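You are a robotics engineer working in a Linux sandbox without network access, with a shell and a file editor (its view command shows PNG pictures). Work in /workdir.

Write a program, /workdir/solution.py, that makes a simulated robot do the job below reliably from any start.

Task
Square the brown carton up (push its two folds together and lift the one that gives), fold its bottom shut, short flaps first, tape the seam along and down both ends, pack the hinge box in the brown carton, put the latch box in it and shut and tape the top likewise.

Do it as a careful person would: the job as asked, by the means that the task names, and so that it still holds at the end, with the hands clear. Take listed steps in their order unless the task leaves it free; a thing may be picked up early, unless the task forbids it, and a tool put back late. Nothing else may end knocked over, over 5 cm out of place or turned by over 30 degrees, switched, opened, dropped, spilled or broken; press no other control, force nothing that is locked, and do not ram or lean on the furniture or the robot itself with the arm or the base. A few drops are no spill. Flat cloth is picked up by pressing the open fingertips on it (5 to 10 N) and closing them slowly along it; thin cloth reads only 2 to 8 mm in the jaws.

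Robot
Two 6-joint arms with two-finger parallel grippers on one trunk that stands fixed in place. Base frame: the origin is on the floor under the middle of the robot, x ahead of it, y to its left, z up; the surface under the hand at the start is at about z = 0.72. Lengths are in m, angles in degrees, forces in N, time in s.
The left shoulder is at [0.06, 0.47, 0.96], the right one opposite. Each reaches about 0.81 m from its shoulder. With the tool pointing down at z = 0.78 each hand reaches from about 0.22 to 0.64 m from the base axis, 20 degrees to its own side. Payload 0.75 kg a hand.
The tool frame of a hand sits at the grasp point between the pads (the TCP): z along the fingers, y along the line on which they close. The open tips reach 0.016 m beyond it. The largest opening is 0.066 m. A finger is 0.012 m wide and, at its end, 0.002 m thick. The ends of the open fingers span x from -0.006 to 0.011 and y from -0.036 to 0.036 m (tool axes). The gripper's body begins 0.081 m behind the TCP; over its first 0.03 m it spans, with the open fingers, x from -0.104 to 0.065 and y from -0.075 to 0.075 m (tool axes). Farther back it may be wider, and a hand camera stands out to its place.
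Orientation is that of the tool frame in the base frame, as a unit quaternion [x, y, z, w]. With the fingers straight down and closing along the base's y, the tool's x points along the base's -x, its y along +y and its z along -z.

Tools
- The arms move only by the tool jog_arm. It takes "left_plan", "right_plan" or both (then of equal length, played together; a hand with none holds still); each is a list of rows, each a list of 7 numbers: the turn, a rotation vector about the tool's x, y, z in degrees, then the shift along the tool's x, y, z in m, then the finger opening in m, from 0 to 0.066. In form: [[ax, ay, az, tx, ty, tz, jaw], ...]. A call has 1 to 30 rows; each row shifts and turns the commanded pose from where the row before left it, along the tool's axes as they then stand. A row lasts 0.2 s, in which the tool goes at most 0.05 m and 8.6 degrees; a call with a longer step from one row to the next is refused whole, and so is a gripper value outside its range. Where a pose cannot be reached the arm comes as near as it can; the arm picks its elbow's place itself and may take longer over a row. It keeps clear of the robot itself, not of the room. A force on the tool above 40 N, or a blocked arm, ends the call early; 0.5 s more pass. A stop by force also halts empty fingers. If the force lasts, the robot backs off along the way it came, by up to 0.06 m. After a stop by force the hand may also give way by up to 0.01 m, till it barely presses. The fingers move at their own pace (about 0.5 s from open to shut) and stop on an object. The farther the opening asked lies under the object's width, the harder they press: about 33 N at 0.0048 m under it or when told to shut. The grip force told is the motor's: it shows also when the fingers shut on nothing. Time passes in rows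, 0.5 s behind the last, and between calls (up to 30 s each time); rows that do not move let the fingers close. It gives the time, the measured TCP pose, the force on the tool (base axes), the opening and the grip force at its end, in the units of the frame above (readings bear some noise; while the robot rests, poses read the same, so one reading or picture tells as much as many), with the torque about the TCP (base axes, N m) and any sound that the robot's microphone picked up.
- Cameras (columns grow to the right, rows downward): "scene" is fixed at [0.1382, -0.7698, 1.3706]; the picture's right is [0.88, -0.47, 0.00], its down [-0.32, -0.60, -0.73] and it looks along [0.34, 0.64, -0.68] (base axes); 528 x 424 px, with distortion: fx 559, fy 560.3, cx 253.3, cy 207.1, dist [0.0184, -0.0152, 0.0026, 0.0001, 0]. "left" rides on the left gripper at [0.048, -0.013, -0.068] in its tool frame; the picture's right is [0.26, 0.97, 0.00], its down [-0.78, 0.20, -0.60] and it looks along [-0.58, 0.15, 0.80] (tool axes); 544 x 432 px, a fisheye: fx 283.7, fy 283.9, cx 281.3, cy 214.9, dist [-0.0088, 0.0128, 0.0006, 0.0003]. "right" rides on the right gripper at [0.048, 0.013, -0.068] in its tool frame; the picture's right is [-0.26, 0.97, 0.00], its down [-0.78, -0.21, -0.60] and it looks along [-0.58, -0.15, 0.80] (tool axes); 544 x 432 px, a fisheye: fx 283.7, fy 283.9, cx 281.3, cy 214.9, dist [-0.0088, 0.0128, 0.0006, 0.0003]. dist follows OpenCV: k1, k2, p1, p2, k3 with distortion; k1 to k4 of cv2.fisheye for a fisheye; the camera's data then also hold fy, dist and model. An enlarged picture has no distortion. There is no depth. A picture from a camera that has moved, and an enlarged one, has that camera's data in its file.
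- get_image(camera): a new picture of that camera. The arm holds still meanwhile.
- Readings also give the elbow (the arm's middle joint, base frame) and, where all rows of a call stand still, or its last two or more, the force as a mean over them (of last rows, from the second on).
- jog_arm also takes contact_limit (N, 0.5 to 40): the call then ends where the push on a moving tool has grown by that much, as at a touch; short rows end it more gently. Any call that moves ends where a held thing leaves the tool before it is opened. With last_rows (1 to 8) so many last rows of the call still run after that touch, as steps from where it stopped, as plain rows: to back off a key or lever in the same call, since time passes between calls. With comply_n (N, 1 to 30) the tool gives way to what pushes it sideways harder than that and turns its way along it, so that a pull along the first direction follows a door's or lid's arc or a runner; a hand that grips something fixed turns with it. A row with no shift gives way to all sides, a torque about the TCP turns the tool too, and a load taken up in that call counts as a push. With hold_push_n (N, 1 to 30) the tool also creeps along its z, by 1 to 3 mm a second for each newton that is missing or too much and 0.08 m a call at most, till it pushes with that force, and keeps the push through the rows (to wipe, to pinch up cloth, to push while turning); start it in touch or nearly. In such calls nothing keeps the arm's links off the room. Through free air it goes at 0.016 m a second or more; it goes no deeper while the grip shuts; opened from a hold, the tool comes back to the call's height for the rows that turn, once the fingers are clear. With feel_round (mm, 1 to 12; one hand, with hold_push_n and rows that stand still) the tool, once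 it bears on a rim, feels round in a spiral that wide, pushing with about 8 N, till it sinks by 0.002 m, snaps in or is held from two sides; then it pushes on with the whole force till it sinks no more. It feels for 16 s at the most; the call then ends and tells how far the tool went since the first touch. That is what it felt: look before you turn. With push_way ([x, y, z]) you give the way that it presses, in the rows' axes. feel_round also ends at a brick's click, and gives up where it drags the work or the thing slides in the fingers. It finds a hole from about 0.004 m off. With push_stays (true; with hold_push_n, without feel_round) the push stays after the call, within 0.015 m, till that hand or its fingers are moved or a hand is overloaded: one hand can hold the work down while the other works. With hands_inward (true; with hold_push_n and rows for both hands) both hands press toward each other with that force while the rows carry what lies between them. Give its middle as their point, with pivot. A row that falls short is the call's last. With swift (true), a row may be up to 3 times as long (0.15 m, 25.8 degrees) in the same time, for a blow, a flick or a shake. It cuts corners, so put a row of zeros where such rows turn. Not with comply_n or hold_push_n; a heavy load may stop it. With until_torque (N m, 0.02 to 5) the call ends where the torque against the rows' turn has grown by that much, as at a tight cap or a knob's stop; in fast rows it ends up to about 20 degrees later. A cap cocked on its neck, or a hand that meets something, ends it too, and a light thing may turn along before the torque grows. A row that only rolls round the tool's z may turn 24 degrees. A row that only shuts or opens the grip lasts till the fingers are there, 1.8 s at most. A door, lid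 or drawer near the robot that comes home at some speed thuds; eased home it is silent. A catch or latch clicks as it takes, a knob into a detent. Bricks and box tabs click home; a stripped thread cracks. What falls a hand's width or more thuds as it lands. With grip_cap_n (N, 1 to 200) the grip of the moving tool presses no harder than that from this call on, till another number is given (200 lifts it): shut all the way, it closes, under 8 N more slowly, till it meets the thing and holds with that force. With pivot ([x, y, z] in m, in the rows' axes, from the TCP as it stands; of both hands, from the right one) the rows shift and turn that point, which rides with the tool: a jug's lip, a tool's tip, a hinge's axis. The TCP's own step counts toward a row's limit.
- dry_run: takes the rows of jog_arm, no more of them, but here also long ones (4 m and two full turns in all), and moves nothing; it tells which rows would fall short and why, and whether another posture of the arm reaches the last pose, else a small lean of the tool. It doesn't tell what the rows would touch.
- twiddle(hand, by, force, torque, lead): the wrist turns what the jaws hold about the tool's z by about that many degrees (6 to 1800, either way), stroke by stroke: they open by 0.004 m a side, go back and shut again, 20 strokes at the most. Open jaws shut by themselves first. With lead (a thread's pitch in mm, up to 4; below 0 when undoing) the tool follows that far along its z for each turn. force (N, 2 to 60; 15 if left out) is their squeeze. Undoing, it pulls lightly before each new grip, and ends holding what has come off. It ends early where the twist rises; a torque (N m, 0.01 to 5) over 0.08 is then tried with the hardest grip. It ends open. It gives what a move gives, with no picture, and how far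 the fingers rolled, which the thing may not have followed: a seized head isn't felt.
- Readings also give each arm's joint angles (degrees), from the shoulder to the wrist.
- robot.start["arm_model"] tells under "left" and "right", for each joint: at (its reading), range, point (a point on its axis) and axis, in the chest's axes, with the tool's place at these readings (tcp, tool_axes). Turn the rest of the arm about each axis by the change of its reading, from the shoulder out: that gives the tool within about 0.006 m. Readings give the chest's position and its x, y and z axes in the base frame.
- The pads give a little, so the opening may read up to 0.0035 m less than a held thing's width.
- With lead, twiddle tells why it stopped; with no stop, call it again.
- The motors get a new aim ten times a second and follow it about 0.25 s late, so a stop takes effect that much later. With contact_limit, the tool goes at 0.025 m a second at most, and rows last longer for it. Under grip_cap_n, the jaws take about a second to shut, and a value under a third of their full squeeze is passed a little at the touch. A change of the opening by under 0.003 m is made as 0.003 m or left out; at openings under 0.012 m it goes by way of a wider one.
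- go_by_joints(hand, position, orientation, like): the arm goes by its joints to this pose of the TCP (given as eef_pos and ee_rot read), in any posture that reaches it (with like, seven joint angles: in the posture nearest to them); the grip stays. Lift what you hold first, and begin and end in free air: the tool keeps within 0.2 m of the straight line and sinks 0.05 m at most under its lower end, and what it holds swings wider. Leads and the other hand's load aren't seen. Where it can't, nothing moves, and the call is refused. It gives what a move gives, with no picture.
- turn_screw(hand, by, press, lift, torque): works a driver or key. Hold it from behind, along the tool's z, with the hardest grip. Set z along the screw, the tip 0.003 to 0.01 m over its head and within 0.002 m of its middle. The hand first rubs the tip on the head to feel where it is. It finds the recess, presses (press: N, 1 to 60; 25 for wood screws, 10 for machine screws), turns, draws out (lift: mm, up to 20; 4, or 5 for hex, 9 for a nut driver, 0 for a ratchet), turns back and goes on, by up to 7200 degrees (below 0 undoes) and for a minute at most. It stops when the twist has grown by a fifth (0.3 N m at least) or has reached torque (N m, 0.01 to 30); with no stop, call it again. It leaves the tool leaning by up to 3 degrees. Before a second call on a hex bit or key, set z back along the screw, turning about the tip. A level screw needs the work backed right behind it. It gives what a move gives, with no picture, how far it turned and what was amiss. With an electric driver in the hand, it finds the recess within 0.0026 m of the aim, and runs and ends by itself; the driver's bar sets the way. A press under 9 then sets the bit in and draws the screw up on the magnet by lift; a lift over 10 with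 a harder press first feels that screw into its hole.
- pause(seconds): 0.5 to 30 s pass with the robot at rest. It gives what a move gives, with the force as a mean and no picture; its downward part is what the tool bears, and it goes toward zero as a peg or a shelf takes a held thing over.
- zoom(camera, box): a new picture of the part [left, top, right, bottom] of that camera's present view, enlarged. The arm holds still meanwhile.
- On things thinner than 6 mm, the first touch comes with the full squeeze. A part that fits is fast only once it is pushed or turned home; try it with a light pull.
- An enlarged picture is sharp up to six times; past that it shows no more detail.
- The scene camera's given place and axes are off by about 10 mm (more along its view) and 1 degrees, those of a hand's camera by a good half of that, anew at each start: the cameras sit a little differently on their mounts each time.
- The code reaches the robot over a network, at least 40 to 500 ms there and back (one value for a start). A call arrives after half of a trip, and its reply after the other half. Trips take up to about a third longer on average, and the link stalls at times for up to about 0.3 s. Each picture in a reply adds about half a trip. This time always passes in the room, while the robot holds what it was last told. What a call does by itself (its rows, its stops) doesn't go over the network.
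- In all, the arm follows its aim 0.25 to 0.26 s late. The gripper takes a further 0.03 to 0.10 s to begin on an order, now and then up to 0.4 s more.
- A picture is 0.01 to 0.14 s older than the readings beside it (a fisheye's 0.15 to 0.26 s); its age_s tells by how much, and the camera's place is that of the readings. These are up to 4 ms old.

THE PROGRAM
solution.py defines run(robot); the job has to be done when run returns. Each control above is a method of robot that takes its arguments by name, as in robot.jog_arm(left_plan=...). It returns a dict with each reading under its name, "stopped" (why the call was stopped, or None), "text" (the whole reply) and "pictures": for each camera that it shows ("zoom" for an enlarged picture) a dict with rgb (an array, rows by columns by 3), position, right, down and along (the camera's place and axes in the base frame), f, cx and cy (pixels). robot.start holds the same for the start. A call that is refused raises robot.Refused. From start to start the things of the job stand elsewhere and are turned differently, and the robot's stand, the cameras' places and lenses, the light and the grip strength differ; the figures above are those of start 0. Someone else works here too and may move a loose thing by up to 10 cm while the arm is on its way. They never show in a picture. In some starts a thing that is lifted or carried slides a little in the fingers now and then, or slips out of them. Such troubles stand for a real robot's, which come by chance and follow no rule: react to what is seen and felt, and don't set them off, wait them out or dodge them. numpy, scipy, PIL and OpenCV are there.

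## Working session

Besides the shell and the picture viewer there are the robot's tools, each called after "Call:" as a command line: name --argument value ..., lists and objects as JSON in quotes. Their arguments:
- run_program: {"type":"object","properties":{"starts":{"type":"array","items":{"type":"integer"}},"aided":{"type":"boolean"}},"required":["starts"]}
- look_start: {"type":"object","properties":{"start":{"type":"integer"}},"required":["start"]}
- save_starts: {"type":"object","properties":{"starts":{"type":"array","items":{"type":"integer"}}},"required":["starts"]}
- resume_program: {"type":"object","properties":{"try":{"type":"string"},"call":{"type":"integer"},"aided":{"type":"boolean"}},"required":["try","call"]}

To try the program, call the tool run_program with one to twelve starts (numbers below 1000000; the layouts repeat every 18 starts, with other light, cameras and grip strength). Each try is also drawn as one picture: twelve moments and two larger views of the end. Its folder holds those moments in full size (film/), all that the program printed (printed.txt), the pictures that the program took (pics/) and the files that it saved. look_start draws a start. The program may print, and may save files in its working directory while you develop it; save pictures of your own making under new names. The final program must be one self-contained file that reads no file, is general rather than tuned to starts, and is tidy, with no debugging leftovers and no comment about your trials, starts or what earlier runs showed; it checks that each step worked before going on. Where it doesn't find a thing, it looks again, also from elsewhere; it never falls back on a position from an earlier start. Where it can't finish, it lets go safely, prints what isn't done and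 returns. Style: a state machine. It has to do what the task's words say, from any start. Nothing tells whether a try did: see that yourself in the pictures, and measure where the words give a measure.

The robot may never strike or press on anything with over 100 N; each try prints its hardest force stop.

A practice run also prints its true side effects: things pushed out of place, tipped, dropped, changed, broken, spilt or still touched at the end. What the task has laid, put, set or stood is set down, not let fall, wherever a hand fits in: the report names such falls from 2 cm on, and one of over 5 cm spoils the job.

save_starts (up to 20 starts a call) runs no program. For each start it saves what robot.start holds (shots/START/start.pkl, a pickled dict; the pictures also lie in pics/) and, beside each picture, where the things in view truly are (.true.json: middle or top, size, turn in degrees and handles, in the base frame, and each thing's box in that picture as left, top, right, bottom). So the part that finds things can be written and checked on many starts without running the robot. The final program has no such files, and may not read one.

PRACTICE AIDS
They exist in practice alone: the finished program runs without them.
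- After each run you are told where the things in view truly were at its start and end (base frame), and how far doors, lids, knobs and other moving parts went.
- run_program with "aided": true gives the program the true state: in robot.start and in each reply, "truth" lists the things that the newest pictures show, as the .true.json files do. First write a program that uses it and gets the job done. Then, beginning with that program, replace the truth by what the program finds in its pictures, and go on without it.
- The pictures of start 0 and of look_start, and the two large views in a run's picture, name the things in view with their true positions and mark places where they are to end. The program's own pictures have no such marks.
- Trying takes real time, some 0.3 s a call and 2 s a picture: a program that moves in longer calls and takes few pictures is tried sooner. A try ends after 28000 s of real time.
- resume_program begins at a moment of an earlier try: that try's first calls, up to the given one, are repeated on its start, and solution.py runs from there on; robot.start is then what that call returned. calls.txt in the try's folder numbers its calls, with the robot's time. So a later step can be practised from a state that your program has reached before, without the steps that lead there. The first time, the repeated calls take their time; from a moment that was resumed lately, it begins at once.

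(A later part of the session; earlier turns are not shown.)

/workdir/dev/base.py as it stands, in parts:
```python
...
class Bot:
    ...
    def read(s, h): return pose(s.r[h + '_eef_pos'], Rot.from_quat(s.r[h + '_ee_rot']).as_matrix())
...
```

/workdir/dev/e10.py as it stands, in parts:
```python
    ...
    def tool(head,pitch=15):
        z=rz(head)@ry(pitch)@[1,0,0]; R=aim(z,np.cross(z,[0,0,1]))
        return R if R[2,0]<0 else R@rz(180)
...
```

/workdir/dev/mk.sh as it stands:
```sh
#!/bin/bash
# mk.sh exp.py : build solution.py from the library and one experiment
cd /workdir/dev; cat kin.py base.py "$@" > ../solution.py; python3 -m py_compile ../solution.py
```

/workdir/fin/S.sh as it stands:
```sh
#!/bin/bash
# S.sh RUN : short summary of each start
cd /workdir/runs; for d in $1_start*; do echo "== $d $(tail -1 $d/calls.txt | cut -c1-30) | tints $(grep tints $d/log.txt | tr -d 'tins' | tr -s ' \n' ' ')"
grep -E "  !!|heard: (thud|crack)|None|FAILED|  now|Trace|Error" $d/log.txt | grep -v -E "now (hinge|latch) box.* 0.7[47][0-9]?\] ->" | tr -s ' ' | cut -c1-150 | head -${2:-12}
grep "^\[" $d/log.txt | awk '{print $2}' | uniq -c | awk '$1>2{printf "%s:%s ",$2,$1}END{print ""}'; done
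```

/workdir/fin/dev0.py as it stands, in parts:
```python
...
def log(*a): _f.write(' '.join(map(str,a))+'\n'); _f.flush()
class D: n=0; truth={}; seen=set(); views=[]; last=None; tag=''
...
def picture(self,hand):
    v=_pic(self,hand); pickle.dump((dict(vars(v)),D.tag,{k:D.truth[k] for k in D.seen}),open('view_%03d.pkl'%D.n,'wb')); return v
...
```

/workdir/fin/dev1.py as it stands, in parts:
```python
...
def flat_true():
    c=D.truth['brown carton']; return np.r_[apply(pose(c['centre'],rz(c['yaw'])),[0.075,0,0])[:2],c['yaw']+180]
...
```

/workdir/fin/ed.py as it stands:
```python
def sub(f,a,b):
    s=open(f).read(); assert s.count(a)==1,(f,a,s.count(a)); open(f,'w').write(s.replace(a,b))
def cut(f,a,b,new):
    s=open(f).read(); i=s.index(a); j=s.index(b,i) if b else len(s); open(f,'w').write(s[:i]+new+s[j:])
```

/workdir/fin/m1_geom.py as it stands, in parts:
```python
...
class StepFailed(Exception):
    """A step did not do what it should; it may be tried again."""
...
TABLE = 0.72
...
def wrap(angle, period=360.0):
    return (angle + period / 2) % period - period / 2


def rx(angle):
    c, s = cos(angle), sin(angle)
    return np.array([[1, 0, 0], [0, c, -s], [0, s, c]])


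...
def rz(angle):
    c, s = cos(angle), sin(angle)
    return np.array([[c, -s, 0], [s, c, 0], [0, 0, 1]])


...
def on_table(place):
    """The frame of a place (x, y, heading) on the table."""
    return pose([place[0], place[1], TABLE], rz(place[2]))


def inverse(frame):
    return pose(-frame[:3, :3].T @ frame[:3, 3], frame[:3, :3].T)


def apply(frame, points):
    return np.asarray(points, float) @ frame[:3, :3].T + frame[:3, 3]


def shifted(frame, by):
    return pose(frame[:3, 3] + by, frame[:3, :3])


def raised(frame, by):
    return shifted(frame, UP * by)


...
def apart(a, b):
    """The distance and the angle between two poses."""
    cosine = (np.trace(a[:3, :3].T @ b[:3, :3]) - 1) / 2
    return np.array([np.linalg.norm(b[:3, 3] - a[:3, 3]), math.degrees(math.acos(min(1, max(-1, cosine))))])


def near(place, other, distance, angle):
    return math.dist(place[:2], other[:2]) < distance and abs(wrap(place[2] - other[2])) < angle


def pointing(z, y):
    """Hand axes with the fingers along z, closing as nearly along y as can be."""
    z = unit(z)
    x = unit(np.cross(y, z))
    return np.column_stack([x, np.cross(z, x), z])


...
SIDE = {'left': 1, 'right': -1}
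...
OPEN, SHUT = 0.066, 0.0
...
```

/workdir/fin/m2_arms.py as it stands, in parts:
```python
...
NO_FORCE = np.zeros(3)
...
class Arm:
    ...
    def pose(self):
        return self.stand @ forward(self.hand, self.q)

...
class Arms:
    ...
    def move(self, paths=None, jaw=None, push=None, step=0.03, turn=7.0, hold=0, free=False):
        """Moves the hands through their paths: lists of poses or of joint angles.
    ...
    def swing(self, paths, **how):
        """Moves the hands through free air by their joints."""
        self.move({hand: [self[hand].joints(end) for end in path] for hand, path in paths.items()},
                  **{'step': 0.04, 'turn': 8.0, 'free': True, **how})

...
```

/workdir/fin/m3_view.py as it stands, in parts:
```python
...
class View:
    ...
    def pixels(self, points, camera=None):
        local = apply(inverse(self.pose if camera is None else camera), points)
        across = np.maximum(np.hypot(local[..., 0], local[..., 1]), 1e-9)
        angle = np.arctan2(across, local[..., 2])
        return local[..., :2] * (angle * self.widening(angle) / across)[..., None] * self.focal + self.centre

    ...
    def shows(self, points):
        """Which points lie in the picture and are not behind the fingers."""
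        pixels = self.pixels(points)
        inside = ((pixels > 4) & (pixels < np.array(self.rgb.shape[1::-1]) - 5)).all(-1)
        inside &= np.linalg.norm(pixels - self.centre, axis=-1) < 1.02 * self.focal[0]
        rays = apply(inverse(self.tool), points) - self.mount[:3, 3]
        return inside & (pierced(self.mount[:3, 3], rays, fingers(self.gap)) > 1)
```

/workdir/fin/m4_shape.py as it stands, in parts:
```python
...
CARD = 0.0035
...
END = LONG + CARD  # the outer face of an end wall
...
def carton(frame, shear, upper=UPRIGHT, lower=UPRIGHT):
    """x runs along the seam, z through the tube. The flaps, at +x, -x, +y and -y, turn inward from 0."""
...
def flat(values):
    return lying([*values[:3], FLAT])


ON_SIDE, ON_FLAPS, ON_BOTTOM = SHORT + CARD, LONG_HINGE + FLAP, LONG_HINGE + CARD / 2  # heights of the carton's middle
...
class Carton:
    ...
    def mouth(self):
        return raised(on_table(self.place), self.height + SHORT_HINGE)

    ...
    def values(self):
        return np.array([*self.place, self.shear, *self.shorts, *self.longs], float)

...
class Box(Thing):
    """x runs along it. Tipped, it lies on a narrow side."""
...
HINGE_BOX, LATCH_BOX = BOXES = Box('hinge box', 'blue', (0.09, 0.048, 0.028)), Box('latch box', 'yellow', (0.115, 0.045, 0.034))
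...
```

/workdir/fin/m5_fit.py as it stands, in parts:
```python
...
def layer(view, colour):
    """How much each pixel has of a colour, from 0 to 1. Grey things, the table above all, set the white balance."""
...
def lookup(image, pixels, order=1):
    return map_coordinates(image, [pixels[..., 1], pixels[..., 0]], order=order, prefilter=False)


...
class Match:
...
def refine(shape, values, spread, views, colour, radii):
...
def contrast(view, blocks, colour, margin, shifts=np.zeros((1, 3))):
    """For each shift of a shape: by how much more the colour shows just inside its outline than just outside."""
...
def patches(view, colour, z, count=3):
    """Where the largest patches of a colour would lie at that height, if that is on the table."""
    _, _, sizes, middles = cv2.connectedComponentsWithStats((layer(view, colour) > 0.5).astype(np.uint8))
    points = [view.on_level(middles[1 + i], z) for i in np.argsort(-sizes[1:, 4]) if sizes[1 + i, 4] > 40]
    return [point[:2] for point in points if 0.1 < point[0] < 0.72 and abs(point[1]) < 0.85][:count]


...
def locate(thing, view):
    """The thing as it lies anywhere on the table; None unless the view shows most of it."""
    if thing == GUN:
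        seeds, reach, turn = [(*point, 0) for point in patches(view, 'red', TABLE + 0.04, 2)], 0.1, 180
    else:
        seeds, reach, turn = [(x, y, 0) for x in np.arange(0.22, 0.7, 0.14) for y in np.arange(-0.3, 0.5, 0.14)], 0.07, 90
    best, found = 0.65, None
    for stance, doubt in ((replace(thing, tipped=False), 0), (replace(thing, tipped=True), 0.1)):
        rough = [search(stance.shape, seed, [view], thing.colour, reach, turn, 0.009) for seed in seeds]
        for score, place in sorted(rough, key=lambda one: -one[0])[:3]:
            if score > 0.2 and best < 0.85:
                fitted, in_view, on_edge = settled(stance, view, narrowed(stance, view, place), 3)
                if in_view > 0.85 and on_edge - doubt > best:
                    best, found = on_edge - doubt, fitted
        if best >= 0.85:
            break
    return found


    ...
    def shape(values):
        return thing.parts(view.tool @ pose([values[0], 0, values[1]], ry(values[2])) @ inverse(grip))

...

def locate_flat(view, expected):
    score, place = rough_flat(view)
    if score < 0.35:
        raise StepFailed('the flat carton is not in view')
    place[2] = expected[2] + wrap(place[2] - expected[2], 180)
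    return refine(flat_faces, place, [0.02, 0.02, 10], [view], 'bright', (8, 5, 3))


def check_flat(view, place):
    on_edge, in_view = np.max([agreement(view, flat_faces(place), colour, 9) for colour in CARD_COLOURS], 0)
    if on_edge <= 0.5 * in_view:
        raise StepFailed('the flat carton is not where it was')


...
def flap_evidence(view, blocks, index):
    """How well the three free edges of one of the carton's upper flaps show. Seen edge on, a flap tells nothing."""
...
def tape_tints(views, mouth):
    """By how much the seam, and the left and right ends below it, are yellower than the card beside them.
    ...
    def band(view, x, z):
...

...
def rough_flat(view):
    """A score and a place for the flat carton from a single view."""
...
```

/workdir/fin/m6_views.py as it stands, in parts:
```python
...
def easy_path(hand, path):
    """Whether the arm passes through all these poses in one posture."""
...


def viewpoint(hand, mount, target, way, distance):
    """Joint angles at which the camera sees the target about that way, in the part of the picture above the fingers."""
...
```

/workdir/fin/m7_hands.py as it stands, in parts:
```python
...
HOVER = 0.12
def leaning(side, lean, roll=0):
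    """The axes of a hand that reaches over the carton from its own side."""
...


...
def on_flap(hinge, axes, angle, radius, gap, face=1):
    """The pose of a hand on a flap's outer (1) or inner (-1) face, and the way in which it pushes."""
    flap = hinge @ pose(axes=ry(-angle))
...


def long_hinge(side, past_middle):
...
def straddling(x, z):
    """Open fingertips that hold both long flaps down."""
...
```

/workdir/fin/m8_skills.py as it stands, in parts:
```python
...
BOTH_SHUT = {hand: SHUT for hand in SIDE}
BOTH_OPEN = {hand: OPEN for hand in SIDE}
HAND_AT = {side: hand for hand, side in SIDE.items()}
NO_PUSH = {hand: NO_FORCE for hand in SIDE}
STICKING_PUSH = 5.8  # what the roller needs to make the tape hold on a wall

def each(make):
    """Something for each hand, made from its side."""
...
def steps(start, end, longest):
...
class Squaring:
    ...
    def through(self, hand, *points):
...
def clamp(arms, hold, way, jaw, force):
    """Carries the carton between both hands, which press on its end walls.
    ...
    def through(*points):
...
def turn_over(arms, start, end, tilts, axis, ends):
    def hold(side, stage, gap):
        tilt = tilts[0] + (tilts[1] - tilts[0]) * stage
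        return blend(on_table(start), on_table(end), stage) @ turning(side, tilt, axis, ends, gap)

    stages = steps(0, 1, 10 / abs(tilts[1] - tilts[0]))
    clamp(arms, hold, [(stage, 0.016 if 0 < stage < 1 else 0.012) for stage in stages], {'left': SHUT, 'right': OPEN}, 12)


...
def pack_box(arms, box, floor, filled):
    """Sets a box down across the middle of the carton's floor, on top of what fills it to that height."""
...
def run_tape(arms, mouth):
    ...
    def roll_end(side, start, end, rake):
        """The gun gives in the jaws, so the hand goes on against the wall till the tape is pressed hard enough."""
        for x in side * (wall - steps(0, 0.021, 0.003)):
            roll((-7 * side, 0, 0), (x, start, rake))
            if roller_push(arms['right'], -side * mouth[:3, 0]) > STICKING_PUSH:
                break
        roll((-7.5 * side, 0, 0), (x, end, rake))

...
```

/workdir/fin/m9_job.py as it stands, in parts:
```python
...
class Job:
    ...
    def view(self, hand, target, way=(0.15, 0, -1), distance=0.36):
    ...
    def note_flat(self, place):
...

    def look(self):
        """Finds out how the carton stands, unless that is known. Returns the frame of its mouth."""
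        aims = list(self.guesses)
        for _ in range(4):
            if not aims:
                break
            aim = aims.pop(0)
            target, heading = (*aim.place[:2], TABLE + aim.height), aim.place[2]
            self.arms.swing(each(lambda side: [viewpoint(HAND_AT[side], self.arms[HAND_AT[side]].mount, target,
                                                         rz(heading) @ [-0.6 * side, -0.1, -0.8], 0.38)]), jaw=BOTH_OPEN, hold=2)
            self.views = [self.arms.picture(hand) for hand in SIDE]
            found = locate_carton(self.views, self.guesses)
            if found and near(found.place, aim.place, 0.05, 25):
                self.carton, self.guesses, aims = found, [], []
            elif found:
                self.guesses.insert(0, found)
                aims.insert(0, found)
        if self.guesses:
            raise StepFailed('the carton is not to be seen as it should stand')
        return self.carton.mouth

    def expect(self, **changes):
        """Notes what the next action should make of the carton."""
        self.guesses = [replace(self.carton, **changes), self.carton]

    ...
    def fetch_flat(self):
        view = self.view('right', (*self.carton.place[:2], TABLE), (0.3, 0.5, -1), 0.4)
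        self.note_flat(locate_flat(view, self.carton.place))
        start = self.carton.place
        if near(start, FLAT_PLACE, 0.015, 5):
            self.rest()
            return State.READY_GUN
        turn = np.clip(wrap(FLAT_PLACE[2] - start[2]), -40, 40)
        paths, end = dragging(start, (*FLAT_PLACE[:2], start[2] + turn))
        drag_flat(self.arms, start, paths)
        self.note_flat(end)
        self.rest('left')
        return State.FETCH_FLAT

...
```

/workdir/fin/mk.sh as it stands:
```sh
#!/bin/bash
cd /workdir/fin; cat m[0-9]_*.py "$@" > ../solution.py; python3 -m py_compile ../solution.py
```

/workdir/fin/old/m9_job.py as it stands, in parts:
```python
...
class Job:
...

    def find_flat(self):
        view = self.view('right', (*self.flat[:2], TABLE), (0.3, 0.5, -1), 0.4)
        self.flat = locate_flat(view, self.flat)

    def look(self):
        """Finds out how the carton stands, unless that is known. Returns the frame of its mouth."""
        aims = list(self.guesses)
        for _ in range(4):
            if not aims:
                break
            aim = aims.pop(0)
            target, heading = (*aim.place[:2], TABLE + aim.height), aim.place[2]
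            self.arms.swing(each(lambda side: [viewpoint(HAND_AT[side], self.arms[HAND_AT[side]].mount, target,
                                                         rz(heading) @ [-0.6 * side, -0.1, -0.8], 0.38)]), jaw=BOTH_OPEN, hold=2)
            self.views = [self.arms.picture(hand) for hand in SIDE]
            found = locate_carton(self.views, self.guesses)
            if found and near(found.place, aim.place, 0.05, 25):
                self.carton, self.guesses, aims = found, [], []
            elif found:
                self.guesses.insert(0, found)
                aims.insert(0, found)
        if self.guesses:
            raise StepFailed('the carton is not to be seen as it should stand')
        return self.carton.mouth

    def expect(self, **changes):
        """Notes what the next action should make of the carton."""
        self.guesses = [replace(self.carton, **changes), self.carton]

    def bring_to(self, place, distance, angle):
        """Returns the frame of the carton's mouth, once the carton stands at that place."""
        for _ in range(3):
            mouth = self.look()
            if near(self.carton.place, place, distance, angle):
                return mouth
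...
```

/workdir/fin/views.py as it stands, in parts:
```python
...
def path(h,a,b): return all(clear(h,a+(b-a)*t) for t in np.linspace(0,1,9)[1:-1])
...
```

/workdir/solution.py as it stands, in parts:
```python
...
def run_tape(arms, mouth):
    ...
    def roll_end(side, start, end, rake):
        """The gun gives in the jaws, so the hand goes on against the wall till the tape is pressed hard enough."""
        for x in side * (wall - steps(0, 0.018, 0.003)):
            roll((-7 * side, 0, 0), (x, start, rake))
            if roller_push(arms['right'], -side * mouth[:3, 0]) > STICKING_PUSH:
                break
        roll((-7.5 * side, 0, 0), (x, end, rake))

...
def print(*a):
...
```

```bash
cd /workdir/runs; for d in 089_start*; do echo "$d $(grep -E 'grasp' $d/log.txt | head -1 | awk '{print $3}'): $(grep -E ' push |tints' $d/log.txt | awk '/tints/{printf "%s ",$0;next}{if($1!=p+1)printf "| "; p=$1; printf "%s ",$3}' | tr -s ' ')"; done
```

```text
089_start18 32.9: | 4.2 4.5 5.2 | 4.3 4.4 5.1 5.4 tints [0.45 0.6 0.51] | 3.5 4.2 5.2 | 4.7 4.5 4.5 5.3 tints [0.45 0.59 0.52] 
089_start19 33.0: | 5.4 | 3.4 4.0 4.8 4.8 5.4 tints [0.37 0.53 0.52] | 4.7 5.4 | 4.5 5.1 5.5 tints [0.35 0.53 0.58] 
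089_start20 22.3: | 5.0 5.5 | 2.6 3.3 3.0 3.2 4.7 5.6 tints [0.37 0.51 0.58] | 4.1 4.6 5.2 6.0 | 3.4 2.8 3.0 4.2 5.4 tints [0.37 0.53 0.56] 
089_start21 21.8: | 4.0 3.4 3.7 4.2 4.4 5.2 6.4 | 2.9 2.3 3.5 5.0 5.8 tints [0.42 0.53 0.51] | 3.8 4.0 4.5 4.4 4.6 5.7 | 3.4 3.4 4.0 5.3 tints [0.46 0.5 0.52] 
089_start22 33.0: | 4.7 5.4 | 2.9 3.5 4.5 5.0 4.9 5.4 tints [0.33 0.56 0.53] | 5.0 5.5 | 3.9 4.0 5.2 5.3 tints [0.37 0.56 0.57] 
089_start23 30.2: | 4.8 5.1 5.5 | 4.2 4.1 4.2 4.3 4.9 6.0 tints [0.54 0.54 0.57] | 4.5 4.6 5.7 | 4.3 4.6 4.5 4.7 5.8 tints [0.54 0.51 0.57] 
089_start24 30.1: | 4.7 5.7 | 3.2 4.1 3.9 4.1 5.0 5.0 6.4 tints [0.3 0.57 0.52] | 4.8 5.4 | 4.4 4.6 5.1 4.8 6.0 
089_start31 21.0: | 4.6 4.2 5.0 4.8 5.9 | 2.7 2.2 3.3 4.0 5.0 5.5 tints [0.56 0.56 0.56] | 4.7 4.7 5.3 | 2.7 2.8 4.2 5.2 tints [0.6 0.56 0.57] 
089_start35 19.4: | 3.7 3.6 4.6 4.9 4.7 5.4 | 2.5 2.9 4.8 5.3 tints [0.54 0.04 0.55] | 5.1 4.4 5.3 | 2.0 2.3 2.1 3.8 4.0 4.8 4.7 tints [0.55 0.51 0.53] | 4.0 3.7 4.0 4.3 4.6 5.3 | 4.3 4.8 6.0 tints [0.54 0.51 0.56] 
089_start45 25.0: | 4.5 5.3 | 2.3 2.7 2.9 3.7 4.2 5.3 tints [0.38 0.52 0.52] | 4.6 4.7 5.0 5.5 | 3.1 3.9 3.9 3.9 5.1 6.7 tints [0.41 0.54 0.58] 
```

```bash
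cd /workdir/fin; export OMP_NUM_THREADS=1; python3 - <<'E'
from ed import *
sub('m8_skills.py',"STICKING_PUSH = 5.8","STICKING_PUSH = 5.5")
sub('m8_skills.py',"steps(0, 0.021, 0.003)","steps(0, 0.018, 0.003)")
cut('m5_fit.py',"def locate_flat(view, expected):","def check_flat(",'''def locate_flat(view, expected):
    """The place of the flat carton, whose heading is roughly known; None if the view does not show it."""
    score, place = rough_flat(view)
    if score < 0.35:
        return None
    place[2] = expected[2] + wrap(place[2] - expected[2], 180)
    return refine(flat_faces, place, [0.02, 0.02, 10], [view], 'bright', (8, 5, 3))


''')
cut('m9_job.py',"    def look(self):","    def expect(",'''    def find_flat(self):
        for way in ((0.3, 0.5, -1), (0.5, 0.1, -1), (0, 0.7, -1)):
            place = locate_flat(self.view('right', (*self.carton.place[:2], TABLE), way, 0.4), self.carton.place)
            if place is not None:
                self.note_flat(place)
                return self.carton.place
        raise StepFailed('the flat carton is not to be seen')

    def view_ends(self, carton, sideways):
        """Each hand looks at the carton from above its own end."""
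        def lookout(side):
            hand, way = HAND_AT[side], rz(carton.place[2]) @ [-0.6 * side, sideways, -0.8]
            return [viewpoint(hand, self.arms[hand].mount, (*carton.place[:2], TABLE + carton.height), way, 0.38)]

        self.arms.swing(each(lookout), jaw=BOTH_OPEN, hold=2)
        self.views = [self.arms.picture(hand) for hand in SIDE]

    def look(self):
        """Finds out how the carton stands, unless that is known. Returns the frame of its mouth."""
        aims, slants = list(self.guesses), [-0.1, -0.1, 0.2, -0.35]
        while self.guesses:
            if not slants:
                raise StepFailed('the carton is not to be seen as it should stand')
            aim = aims.pop(0) if aims else self.guesses[0]
            self.view_ends(aim, slants.pop(0))
            found = locate_carton(self.views, self.guesses)
            if found and near(found.place, aim.place, 0.05, 25):
                self.carton, self.guesses = found, []
            elif found:
                self.guesses.insert(0, found)
                aims.insert(0, found)
        return self.carton.mouth

''')
sub('m9_job.py',"""        view = self.view('right', (*self.carton.place[:2], TABLE), (0.3, 0.5, -1), 0.4)
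        self.note_flat(locate_flat(view, self.carton.place))
        start = self.carton.place
""","""        start = self.find_flat()
""")
E
cat > x11.py <<'E'
_lc11=locate_carton; D.k=0
def locate_carton(views,guesses):
    c=_lc11(views,guesses); D.k+=1
    if c and c.shut and c.height!=ON_SIDE: tape_tints(views,c.mouth)
    return c if D.k%4==0 else None
_lf11=locate_flat; D.j=0
def locate_flat(view,expected):
    p=_lf11(view,expected); D.j+=1; t=flat_true(); T=D.G@on_table(t)
    log(D.n,'  flat err',None if p is None else ((p[:2]-T[:2,3])*1e3).round(1))
    return p if D.j%3==0 else None
E
./mk.sh dev0.py dev1.py x9.py x11.py; cat cfg.py
```

```text
CFG.update()
```

Call:
run_program --starts '[24,19]' --aided true

```text
start 24: the program ran to its end; ended at 1104 s after 604 calls; force stops 0; side effects: none; picture: runs/090_start24/film.png
truly, at the start (base frame, m): brown carton middle [0.42, -0.185, 0.722], turned -90.0 degrees; hinge box middle [0.41, 0.122, 0.734], turned 110.0 degrees; brown carton inside top [0.38, -0.185, 0.798], turned -90.0 degrees; latch box middle [0.557, 0.009, 0.737], turned 130.0 degrees; brown carton front bottom flap middle [0.336, -0.185, 0.722], turned to 0.0 degrees (shut 90.0, open 0.0); brown carton left bottom flap middle [0.34, -0.15, 0.728], turned to 0.0 degrees (shut 90.0, open 0.0); brown carton back bottom flap middle [0.336, -0.335, 0.731], turned to 0.0 degrees (shut 90.0, open 0.0); brown carton left wall middle [0.42, -0.15, 0.728], turned to 2.0 degrees (shut 90.0, open 0.0); brown carton back wall middle [0.42, -0.335, 0.731], turned to 178.0 degrees (shut 90.0, open 0.0); brown carton front top flap middle [0.504, -0.185, 0.722], turned to 0.0 degrees (shut 90.0, open 0.0); brown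 carton left top flap middle [0.5, -0.15, 0.728], turned to 0.0 degrees (shut 90.0, open 0.0); brown carton back top flap middle [0.504, -0.335, 0.731], turned to 0.0 degrees (shut 90.0, open 0.0); red tape gun middle [0.454, -0.606, 0.749], turned 10.0 degrees
truly, at the end (base frame, m): brown carton middle [0.416, -0.08, 0.767], turned -47.0 degrees; brown carton right top flap middle [0.409, -0.186, 0.809], turned to 90.0 degrees (shut 90.0, open 0.0); brown carton right wall middle [0.435, -0.214, 0.767], turned to 90.1 degrees (shut 90.0, open 0.0); brown carton back top flap middle [0.331, -0.158, 0.813], turned to 90.2 degrees (shut 90.0, open 0.0); brown carton back wall middle [0.303, -0.184, 0.767], turned to 89.9 degrees (shut 90.0, open 0.0); red tape gun middle [0.453, -0.605, 0.749], turned 10.0 degrees; brown carton front top flap middle [0.388, -0.106, 0.813], turned to 90.3 degrees (shut 90.0, open 0.0); brown carton left top flap middle [0.309, -0.078, 0.809], turned to 90.0 degrees (shut 90.0, open 0.0); brown carton left wall middle [0.283, -0.05, 0.767], turned to 90.1 degrees (shut 90.0, open 0.0)
truly, parts that move: brown carton front bottom flap turns from 90 (shut) to 0 (open) degrees: 0 at the start, -39.9 to 90.8 on the way, 90 at the end; brown carton left bottom flap turns from 90 (shut) to 0 (open) degrees: 0 at the start, 0 to 144.4 on the way, 89.7 at the end; brown carton back bottom flap turns from 90 (shut) to 0 (open) degrees: 0 at the start, -49.2 to 90.8 on the way, 90 at the end; brown carton left wall turns from 90 (shut) to 0 (open) degrees: 2 at the start, 2 to 135 on the way, 90.1 at the end; brown carton back wall turns from 90 (shut) to 0 (open) degrees: 178 at the start, 45 to 178 on the way, 89.9 at the end; brown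 carton front top flap turns from 90 (shut) to 0 (open) degrees: 0 at the start, -77.2 to 90.9 on the way, 90.3 at the end; brown carton left top flap turns from 90 (shut) to 0 (open) degrees: 0 at the start, 0 to 144.5 on the way, 90 at the end; brown carton back top flap turns from 90 (shut) to 0 (open) degrees: 0 at the start, -75.5 to 90.9 on the way, 90.2 at the end

start 19: the program ran to its end; ended at 1237 s after 627 calls; force stops 0; side effects: none; picture: runs/090_start19/film.png
truly, at the start (base frame, m): brown carton middle [0.456, -0.131, 0.722], turned -95.0 degrees; hinge box middle [0.26, 0.11, 0.734], turned 26.0 degrees; brown carton inside top [0.417, -0.128, 0.798], turned -95.0 degrees; latch box middle [0.458, 0.136, 0.737], turned -142.0 degrees; brown carton back bottom flap middle [0.359, -0.273, 0.731], turned to 0.0 degrees (shut 90.0, open 0.0); brown carton front bottom flap middle [0.373, -0.123, 0.722], turned to 0.0 degrees (shut 90.0, open 0.0); brown carton back wall middle [0.442, -0.281, 0.731], turned to 178.0 degrees (shut 90.0, open 0.0); brown carton left bottom flap middle [0.38, -0.089, 0.728], turned to 0.0 degrees (shut 90.0, open 0.0); brown carton left wall middle [0.46, -0.096, 0.728], turned to 2.0 degrees (shut 90.0, open 0.0); brown carton back top flap middle [0.526, -0.288, 0.731], turned to 0.0 degrees (shut 90.0, open 0.0); brown carton front top flap middle [0.54, -0.139, 0.722], turned to 0.0 degrees (shut 90.0, open 0.0); brown carton left top flap middle [0.539, -0.104, 0.728], turned to 0.0 degrees (shut 90.0, open 0.0); red tape gun middle [0.385, -0.468, 0.749], turned 16.0 degrees; leaflet middle [0.709, -0.19, 0.853], turned -104.0 degrees
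truly, at the end (base frame, m): brown carton middle [0.413, -0.082, 0.767], turned -48.0 degrees; red tape gun middle [0.386, -0.471, 0.749], turned 16.0 degrees; brown carton right top flap middle [0.406, -0.189, 0.809], turned to 90.0 degrees (shut 90.0, open 0.0); brown carton right wall middle [0.432, -0.217, 0.767], turned to 89.9 degrees (shut 90.0, open 0.0); brown carton back top flap middle [0.328, -0.16, 0.813], turned to 90.2 degrees (shut 90.0, open 0.0); brown carton back wall middle [0.299, -0.186, 0.767], turned to 90.1 degrees (shut 90.0, open 0.0); brown carton front top flap middle [0.385, -0.108, 0.813], turned to 90.3 degrees (shut 90.0, open 0.0); brown carton left top flap middle [0.306, -0.08, 0.809], turned to 90.0 degrees (shut 90.0, open 0.0); brown carton left wall middle [0.281, -0.052, 0.767], turned to 89.9 degrees (shut 90.0, open 0.0); leaflet middle [0.709, -0.19, 0.853], turned -104.0 degrees
truly, parts that move: brown carton back bottom flap turns from 90 (shut) to 0 (open) degrees: 0 at the start, -51.8 to 90.8 on the way, 90 at the end; brown carton front bottom flap turns from 90 (shut) to 0 (open) degrees: 0 at the start, -41 to 90.8 on the way, 90 at the end; brown carton back wall turns from 90 (shut) to 0 (open) degrees: 178 at the start, 45 to 178 on the way, 90.1 at the end; brown carton left bottom flap turns from 90 (shut) to 0 (open) degrees: 0 at the start, 0 to 144.2 on the way, 89.7 at the end; brown carton left wall turns from 90 (shut) to 0 (open) degrees: 2 at the start, 2 to 135 on the way, 89.9 at the end; brown carton back top flap turns from 90 (shut) to 0 (open) degrees: 0 at the start, -77.1 to 91 on the way, 90.2 at the end; brown carton front top flap turns from 90 (shut) to 0 (open) degrees: 0 at the start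, -76.1 to 91 on the way, 90.3 at the end; brown carton left top flap turns from 90 (shut) to 0 (open) degrees: 0 at the start, 0 to 144 on the way, 90 at the end
While making room: the arm was stopped: stopped in row 4 (left hand): the held thing left the tool; the commanded pose is now the measured one.
```

```bash
cd /workdir/fin; ./S.sh 090 20 | cut -c1-400; grep -h "flat err" ../runs/090_*/log.txt | tr -s ' \n' ' '; echo; grep -h " carton x" ../runs/090_*/log.txt | sed 's/.* q /q /' | awk '{for(i=1;i<=NF;i++) if($i=="err"){q=$(i-1); if(q<0.92||$(i+1)^2>4||$(i+2)^2>4||$(i+8)^2>25||$(i+9)^2>25||$(i+10)^2>25||$(i+11)^2>25) print}}' | head -20
```

```text
== 090_start19 627 1237.1 s jog_arm | tints  [0.4 0.5 0.53] [0.4 0.51 0.54] [0.4 0.45 0.54] [0.39 0.49 0.34] [0.39 0.49 0.34] [0.42 0.53 0.69] [0.37 0.04 0.71] [ 0.37 -1. 0.6 ] [0.48 0.46 0.64] [0.36 0.5 0.56] [0.36 0.52 0.54] [ 0.56 0.49 -1. ] [0.38 0.49 0.48] [0.38 0.49 0.48] 
26 locate hinge box None true [ 0.263 0.113 25.847] z 0.734 tilt 0
 !! 58 While making room: the arm was stopped: stopped in row 4 (left hand): the held thing left the tool; the commanded pose is now the measured one.
PARK_BOXES/bottom:4 FETCH_FLAT/bottom:3 PACK/top:3 
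== 090_start24 604 1103.5 s jog_arm | tints  [0.37 0.56 0.54] [0.38 0.54 0.53] [0.39 0.52 0.53] [0.45 0.53 0.54] [0.45 0.53 0.54] [0.47 0.49 0.64] [0.39 0. 0.7 ] [0.4 0.38 0.49] [0.5 0.49 0.61] [0.34 0.61 0.58] [0.36 0.61 0.61] [0.41 0.51 0.31] [0.41 0.54 0.56] [0.41 0.54 0.56] 
28 locate latch box None true [ 0.554 0.007 130.056] z 0.737 tilt 0
51 locate latch box None true [ 0.554 0.007 130.056] z 0.737 tilt 0
53 locate latch box None true [ 0.554 0.007 130.056] z 0.737 tilt 0
63 now latch box [0.557 0.009 0.737] -> [0.556 0.009 0.783] yaw 127.0 tilt 0
PARK_BOXES/bottom:3 PACK/top:3 
91 flat err [-0.1 -0.5] 93 flat err [0.4 0. ] 95 flat err [0.4 0.2] 105 flat err [-0.7 -0.7] 107 flat err [-0.1 -0.5] 109 flat err [-0.2 -0.1] 119 flat err [-0.4 -0. ] 121 flat err [0. 0.4] 123 flat err [0.1 0.8] 79 flat err [ 0.2 -0.4] 81 flat err [-0.1 -0.1] 83 flat err [0.3 0.1] 93 flat err [ 0.4 -0.1] 95 flat err [ 0.3 -0.6] 97 flat err [0.2 0.3] 
q 0.92 0.27 0.45 0.33 0.31 err 0.1 -0.5 h -0.0 sh -0 F 0 0 -0 0
q 0.92 0.49 err 0.2 -1.0 h 0.7 sh 0 F -1 -0 -1 -0
q 0.91 0.65 err 0.4 -0.8 h -0.1 sh -0 F -2 -0 0 -2
q 0.88 0.88 err 1.6 -1.0 h -0.0 sh 0 F 4 2 -1 1
q 0.85 0.85 0.85 0.85 0.85 0.85 0.85 0.85 err 0.4 -0.5 h 0.0 sh 0 F -1 2 0 -0
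q 0.88 0.7 err 1.0 -0.7 h 0.1 sh -0 F 0 0 0 0
q 0.9 0.16 err -0.4 -0.5 h 0.2 sh -0 F 0 0 0 0
q 0.91 0.91 err 0.5 -0.3 h -0.0 sh -0 F -3 1 -1 1
q 0.91 0.91 err 0.6 -0.3 h 0.0 sh -0 F -3 1 -1 3
q 0.91 0.91 err 0.5 -0.3 h -0.0 sh -0 F -2 1 -1 5
q 0.91 0.33 0.33 0.33 0.34 err -0.0 -0.4 h 0.5 sh -0 F 0 0 0 -0
q 0.9 0.38 0.54 0.5 0.5 err 0.3 -0.6 h 0.1 sh -0 F 0 0 0 -0
q 0.9 0.91 err 1.2 -0.2 h 0.3 sh -0 F 3 3 -0 1
q 0.86 0.86 0.86 0.86 0.86 0.86 0.86 0.86 err 0.4 -0.4 h 0.3 sh -0 F -1 -0 -0 -1
q 0.9 0.71 err 2.2 -0.3 h -0.0 sh 0 F 0 0 0 0
q 0.92 0.16 err 0.5 -0.5 h 0.2 sh 0 F 0 0 0 0
q 0.87 0.24 err -0.2 -0.8 h 0.3 sh 0 F 0 0 0 0
q 0.98 err 0.9 -1.0 h 0.1 sh 0 F 1 2 -6 -0
q 0.9 0.9 err 0.5 -0.6 h 0.2 sh 0 F -0 -0 -0 -1
```

```bash
cd /workdir/fin; ./mk.sh; cat > lint.py <<'E'
import ast,re,collections
s=open('/workdir/solution.py').read(); t=ast.parse(s)
uses=collections.Counter()
for n in ast.walk(t):
    if isinstance(n,ast.Name) and isinstance(n.ctx,ast.Load): uses[n.id]+=1
    if isinstance(n,ast.Attribute) and isinstance(n.ctx,ast.Load): uses[n.attr]+=1
defs=collections.Counter()
for n in ast.walk(t):
    if isinstance(n,(ast.FunctionDef,ast.ClassDef)) and not uses[n.name]: print('unused def',n.name)
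    if isinstance(n,ast.Name) and isinstance(n.ctx,ast.Store) and not uses[n.id] and n.id!='_': print('unused name',n.id,n.lineno)
    if isinstance(n,ast.Attribute) and isinstance(n.ctx,ast.Store) and not uses[n.attr]: print('unused attr',n.attr,n.lineno)
    if isinstance(n,ast.alias) and not uses[n.asname or n.name]: print('unused import',n.name)
    if isinstance(n,ast.FunctionDef):
        loads={m.id for m in ast.walk(n) if isinstance(m,ast.Name) and isinstance(m.ctx,ast.Load)}
        for a in n.args.args:
            if a.arg not in loads and a.arg!='self': print('unused arg',n.name,a.arg)
        for m in ast.walk(n):
            if isinstance(m,ast.Name) and isinstance(m.ctx,ast.Store) and m.id not in loads and m.id!='_': print('unused local',n.name,m.id)
print('lines',s.count('\n'),'longest',sorted(map(len,s.split('\n')))[-8:], 'over 120:',sum(len(l)>120 for l in s.split('\n')))
print(re.findall(r'open\(|pickle|truth|import os',s))
E
python3 lint.py; python3 -m pyflakes ../solution.py 2>&1 | head -3
```

```text
unused def run
unused def __init__
unused def __init__
unused def __getitem__
unused def __init__
unused def __getitem__
unused def __init__
unused def __init__
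unused def __init__
unused def calibrate
unused def park_boxes
unused def fetch_flat
unused def ready_gun
unused def recalibrate
unused def stand_up
unused def pack
unused def tape
unused def return_gun
unused name HINGE_BOX 542
unused name LATCH_BOX 542
lines 1855 longest [125, 125, 127, 128, 128, 129, 132, 135] over 120: 27
[]
python3.13: No module named pyflakes
```

```bash
cd /workdir/fin; awk 'length>120{print FILENAME":"FNR": "$0}' m[0-9]_*.py
```

```text
m2_arms.py:62:         axes = np.array([frame[:3, k] * sign for frame, k, sign in zip(frames, (2, 1, 1, 0, 1, 0), (-s, 1, 1, -s, 1, -s))])
m2_arms.py:119:                 count = max(count, *(math.ceil(max(6 * apart(a, b) / [step, turn]) - 1e-6) for a, b in zip(way, way[1:])))
m3_view.py:20:                       [-1, 0, 0.24, 0.01 + margin], [0, -s, 0, -gap / 2 + margin], [0, s, 0.5, gap / 2 + 0.011 + margin]]
m4_shape.py:114:         hub = [(frame @ pose([0.0355, 0.009, 0.0255], rz(angle)), (0.036, 0.0072, 1e-4)) for angle in np.arange(8) * 22.5]
m4_shape.py:118: HINGE_BOX, LATCH_BOX = BOXES = Box('hinge box', 'blue', (0.09, 0.048, 0.028)), Box('latch box', 'yellow', (0.115, 0.045, 0.034))
m5_fit.py:105:     inner, outer = (lookup(layer(view, colour), view.pixels(points + edges.outward * side), 0) for side in (-margin, margin))
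m5_fit.py:148:         seeds, reach, turn = [(x, y, 0) for x in np.arange(0.22, 0.7, 0.14) for y in np.arange(-0.3, 0.5, 0.14)], 0.07, 90
m5_fit.py:179:     scores = np.array([contrast(view, shape([0, 0, turn]), thing.colour, 0.003, slides @ view.tool[:3, :3].T) for turn in turns])
m5_fit.py:191:     points = apply(mouth, [(x, y, -0.02) for x in np.arange(-0.104, 0.105, 0.002) for y in np.arange(-0.07, 0.071, 0.002)])
m5_fit.py:241:                 return sum(flap_evidence(view, blocks, 3 * flap + 1) for view in views) - 0.05 * abs(angle - guess.values[4 + flap])
m5_fit.py:247:     return quality, replace(guess, place=tuple(values[:3]), shear=values[3], shorts=tuple(values[4:6]), longs=tuple(values[6:]))
m5_fit.py:275:     return seam[2], *(min(band(view, side * END, z) for z in (-0.012, -0.028)) for view, side in zip(views, SIDE.values()))
m5_fit.py:282:     return [(frame @ pose([0, np.sign(frame[2, 1]) * half[1], 0]), (half[0], 1e-5, half[2])) for frame, half in flat(values)]
m5_fit.py:289:     dips = [np.ptp(lookup(layer(view, 'bright'), view.pixels(points[view.shows(points[:, 4])])), axis=1) for view in views]
m5_fit.py:306:     """Each arm's joint offsets and the small errors of its stand and its camera, found from views of the flat carton."""
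m5_fit.py:350:         guesses = [[*own[:2], place[2] + wrap(own[2] - place[2], 180)] if score > 0.35 else place for score, own in rough]
m6_views.py:44:         tools = [pose(target - sight * distance, pointing(sight, [0.6, 0.8, 0.01]) @ rz(roll) @ rx(-19)) @ inverse(mount)
m7_hands.py:33:         if all(easy_path(hand, [raised(path[0], HOVER), *path, raised(path[-1], HOVER)]) for hand, path in paths.items()):
m7_hands.py:56:     return on_flap(long_hinge(side, 0.003), rx(side * np.interp(angle, [-10, 30], [0, 8])) @ leaning(side, 36, 14), angle, radius, gap)
m7_hands.py:68:     """Holding the carton by its end walls, tilted about an axis (y, z) and just touching the table with its lowest edge.
m7_hands.py:97:         return [thing.frame() @ shifted(grip, by) for by in ([-0.02, 0, 0.16], [-0.02, 0, 0.065], [-0.012, 0, 0.012], 0)]
m8_skills.py:72:         return {hand: self.through(hand, [SIDE[hand] * distance, 0, z + 0.63 * self.gaps[hand]])[hand] for hand in hands}
m8_skills.py:160:     clamp(arms, hold, [(stage, 0.016 if 0 < stage < 1 else 0.012) for stage in stages], {'left': SHUT, 'right': OPEN}, 12)
m8_skills.py:197:     arms.swing(each(lambda side: [shifted(outside[HAND_AT[side]], mouth[:3, :3] @ [side * 0.05, 0, 0.045])]), jaw=BOTH_SHUT)
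m8_skills.py:346:     arms.move({'left': [mouth @ straddling(0.02, 0.015), mouth @ straddling(0.03, 0.05)]}, step=0.008, push={'left': NO_FORCE})
m9_job.py:44:         self.arms.swing({hand: [viewpoint(hand, self.arms[hand].mount, target, way, distance)]}, jaw={hand: OPEN}, hold=2)
m9_job.py:225:             pack_box(self.arms, box, raised(on_table(self.carton.place), CARD), sum(other.height for other in self.packed))
```

```bash
cd /workdir/fin; cp -r /workdir/fin /workdir/fin_bak_0545 2>/dev/null; python3 - <<'E'
from ed import *
sub('m2_arms.py',"""        axes = np.array([frame[:3, k] * sign for frame, k, sign in zip(frames, (2, 1, 1, 0, 1, 0), (-s, 1, 1, -s, 1, -s))])
""","""        axes = np.array([frame[:3, k] * (1 if k == 1 else -s) for frame, k in zip(frames, (2, 1, 1, 0, 1, 0))])
""")
sub('m2_arms.py',"""                count = max(count, *(math.ceil(max(6 * apart(a, b) / [step, turn]) - 1e-6) for a, b in zip(way, way[1:])))
""","""                fastest = 6 * max(max(apart(a, b) / [step, turn]) for a, b in zip(way, way[1:]))
                count = max(count, math.ceil(fastest - 1e-6))
""")
sub('m3_view.py',"""                      [-1, 0, 0.24, 0.01 + margin], [0, -s, 0, -gap / 2 + margin], [0, s, 0.5, gap / 2 + 0.011 + margin]]
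                     for s in (1, -1)])""","""                      [-1, 0, 0.24, 0.01 + margin], [0, -s, 0, -gap / 2 + margin],
                      [0, s, 0.5, gap / 2 + 0.011 + margin]] for s in (1, -1)])""")
sub('m4_shape.py',"""        hub = [(frame @ pose([0.0355, 0.009, 0.0255], rz(angle)), (0.036, 0.0072, 1e-4)) for angle in np.arange(8) * 22.5]
""","""        hub = [(frame @ pose([0.0355, 0.009, 0.0255], rz(22.5 * i)), (0.036, 0.0072, 1e-4)) for i in range(8)]
""")
sub('m4_shape.py',"HINGE_BOX, LATCH_BOX = BOXES = Box(","BOXES = Box(")
sub('m5_fit.py',"""    inner, outer = (lookup(layer(view, colour), view.pixels(points + edges.outward * side), 0) for side in (-margin, margin))
""","""    inner, outer = (lookup(layer(view, colour), view.pixels(points + edges.outward * side), 0)
                    for side in (-margin, margin))
""")
sub('m5_fit.py',"""        seeds, reach, turn = [(x, y, 0) for x in np.arange(0.22, 0.7, 0.14) for y in np.arange(-0.3, 0.5, 0.14)], 0.07, 90
""","""        seeds = [(x, y, 0) for x in np.arange(0.22, 0.7, 0.14) for y in np.arange(-0.3, 0.5, 0.14)]
        reach, turn = 0.07, 90
""")
sub('m5_fit.py',"""        seeds, reach, turn = [(*point, 0) for point in patches(view, 'red', TABLE + 0.04, 2)], 0.1, 180
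""","""        seeds = [(*point, 0) for point in patches(view, 'red', TABLE + 0.04, 2)]
        reach, turn = 0.1, 180
""")
sub('m5_fit.py',"""    scores = np.array([contrast(view, shape([0, 0, turn]), thing.colour, 0.003, slides @ view.tool[:3, :3].T) for turn in turns])
""","""    shifts = slides @ view.tool[:3, :3].T
    scores = np.array([contrast(view, shape([0, 0, turn]), thing.colour, 0.003, shifts) for turn in turns])
""")
sub('m5_fit.py',"""    points = apply(mouth, [(x, y, -0.02) for x in np.arange(-0.104, 0.105, 0.002) for y in np.arange(-0.07, 0.071, 0.002)])
""","""    grid = itertools.product(np.arange(-0.104, 0.105, 0.002), np.arange(-0.07, 0.071, 0.002), [-0.02])
    points = apply(mouth, list(grid))
""")
sub('m5_fit.py',"""                return sum(flap_evidence(view, blocks, 3 * flap + 1) for view in views) - 0.05 * abs(angle - guess.values[4 + flap])
""","""                surprise = 0.05 * abs(angle - guess.values[4 + flap])
                return sum(flap_evidence(view, blocks, 3 * flap + 1) for view in views) - surprise
""")
sub('m5_fit.py',"""    return quality, replace(guess, place=tuple(values[:3]), shear=values[3], shorts=tuple(values[4:6]), longs=tuple(values[6:]))
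""","""    values = tuple(values)
    return quality, replace(guess, place=values[:3], shear=values[3], shorts=values[4:6], longs=values[6:])
""")
sub('m5_fit.py',"""    return seam[2], *(min(band(view, side * END, z) for z in (-0.012, -0.028)) for view, side in zip(views, SIDE.values()))
""","""    ends = [min(band(view, side * END, z) for z in (-0.012, -0.028)) for view, side in zip(views, SIDE.values())]
    return seam[2], *ends
""")
sub('m5_fit.py',"""    return [(frame @ pose([0, np.sign(frame[2, 1]) * half[1], 0]), (half[0], 1e-5, half[2])) for frame, half in flat(values)]
""","""    return [(frame @ pose([0, np.sign(frame[2, 1]) * half[1], 0]), (half[0], 1e-5, half[2]))
            for frame, half in flat(values)]
""")
sub('m5_fit.py',"""    dips = [np.ptp(lookup(layer(view, 'bright'), view.pixels(points[view.shows(points[:, 4])])), axis=1) for view in views]
    return np.concatenate(dips).sum()
""","""    profiles = [lookup(layer(view, 'bright'), view.pixels(points[view.shows(points[:, 4])])) for view in views]
    return np.ptp(np.vstack(profiles), axis=1).sum()
""")
sub('m5_fit.py',"Each arm's joint offsets and the small errors of its stand and its camera, found from views of the flat carton.","Each arm's joint offsets and the small errors of its stand and camera, found from views of the flat carton.")
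sub('m5_fit.py',"""        guesses = [[*own[:2], place[2] + wrap(own[2] - place[2], 180)] if score > 0.35 else place for score, own in rough]
""","""        guesses = [[*own[:2], place[2] + wrap(own[2] - place[2], 180)] if score > 0.35 else place
                   for score, own in rough]
""")
sub('m6_views.py',"""        tools = [pose(target - sight * distance, pointing(sight, [0.6, 0.8, 0.01]) @ rz(roll) @ rx(-19)) @ inverse(mount)
                 for roll in range(0, 360, 10)]
""","""        camera = pose(target - sight * distance, pointing(sight, [0.6, 0.8, 0.01]))
        tools = [camera @ pose(axes=rz(roll) @ rx(-19)) @ inverse(mount) for roll in range(0, 360, 10)]
""")
sub('m7_hands.py',"""        if all(easy_path(hand, [raised(path[0], HOVER), *path, raised(path[-1], HOVER)]) for hand, path in paths.items()):
""","""        if all(easy_path(hand, [raised(way[0], HOVER), *way, raised(way[-1], HOVER)]) for hand, way in paths.items()):
""")
sub('m7_hands.py',"""    return on_flap(long_hinge(side, 0.003), rx(side * np.interp(angle, [-10, 30], [0, 8])) @ leaning(side, 36, 14), angle, radius, gap)
""","""    axes = rx(side * np.interp(angle, [-10, 30], [0, 8])) @ leaning(side, 36, 14)
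    return on_flap(long_hinge(side, 0.003), axes, angle, radius, gap)
""")
sub('m7_hands.py',"Holding the carton by its end walls, tilted about an axis (y, z) and just touching the table with its lowest edge.","Holding the carton by its end walls, tilted about an axis (y, z), with its lowest edge just on the table.")
sub('m7_hands.py',"""        return [thing.frame() @ shifted(grip, by) for by in ([-0.02, 0, 0.16], [-0.02, 0, 0.065], [-0.012, 0, 0.012], 0)]
""","""        offsets = [-0.02, 0, 0.16], [-0.02, 0, 0.065], [-0.012, 0, 0.012], [0, 0, 0]
        return [thing.frame() @ shifted(grip, by) for by in offsets]
""")
sub('m8_skills.py',"""        return {hand: self.through(hand, [SIDE[hand] * distance, 0, z + 0.63 * self.gaps[hand]])[hand] for hand in hands}
""","""        points = {hand: [SIDE[hand] * distance, 0, z + 0.63 * self.gaps[hand]] for hand in hands}
        return {hand: self.through(hand, point)[hand] for hand, point in points.items()}
""")
sub('m8_skills.py',"""    stages = steps(0, 1, 10 / abs(tilts[1] - tilts[0]))
    clamp(arms, hold, [(stage, 0.016 if 0 < stage < 1 else 0.012) for stage in stages], {'left': SHUT, 'right': OPEN}, 12)
""","""    way = [(stage, 0.016 if 0 < stage < 1 else 0.012) for stage in steps(0, 1, 10 / abs(tilts[1] - tilts[0]))]
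    clamp(arms, hold, way, {'left': SHUT, 'right': OPEN}, 12)
""")
sub('m8_skills.py',"""    arms.swing(each(lambda side: [shifted(outside[HAND_AT[side]], mouth[:3, :3] @ [side * 0.05, 0, 0.045])]), jaw=BOTH_SHUT)
""","""    above = each(lambda side: [shifted(outside[HAND_AT[side]], mouth[:3, :3] @ [side * 0.05, 0, 0.045])])
    arms.swing(above, jaw=BOTH_SHUT)
""")
sub('m8_skills.py',"""    arms.move({'left': [mouth @ straddling(0.02, 0.015), mouth @ straddling(0.03, 0.05)]}, step=0.008, push={'left': NO_FORCE})
""","""    arms.move({'left': [mouth @ straddling(0.02, 0.015), mouth @ straddling(0.03, 0.05)]}, step=0.008,
              push={'left': NO_FORCE})
""")
sub('m9_job.py',"""        self.arms.swing({hand: [viewpoint(hand, self.arms[hand].mount, target, way, distance)]}, jaw={hand: OPEN}, hold=2)
""","""        q = viewpoint(hand, self.arms[hand].mount, target, way, distance)
        self.arms.swing({hand: [q]}, jaw={hand: OPEN}, hold=2)
""")
sub('m9_job.py',"""            pack_box(self.arms, box, raised(on_table(self.carton.place), CARD), sum(other.height for other in self.packed))
""","""            floor = raised(on_table(self.carton.place), CARD)
            pack_box(self.arms, box, floor, sum(other.height for other in self.packed))
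""")
E
echo "HINGE_BOX,LATCH_BOX=BOXES" >> lib.py; ./mk.sh; python3 lint.py | tail -3
```

```text
unused def return_gun
lines 1873 longest [119, 119, 119, 119, 120, 120, 120, 120] over 120: 0
[]
```

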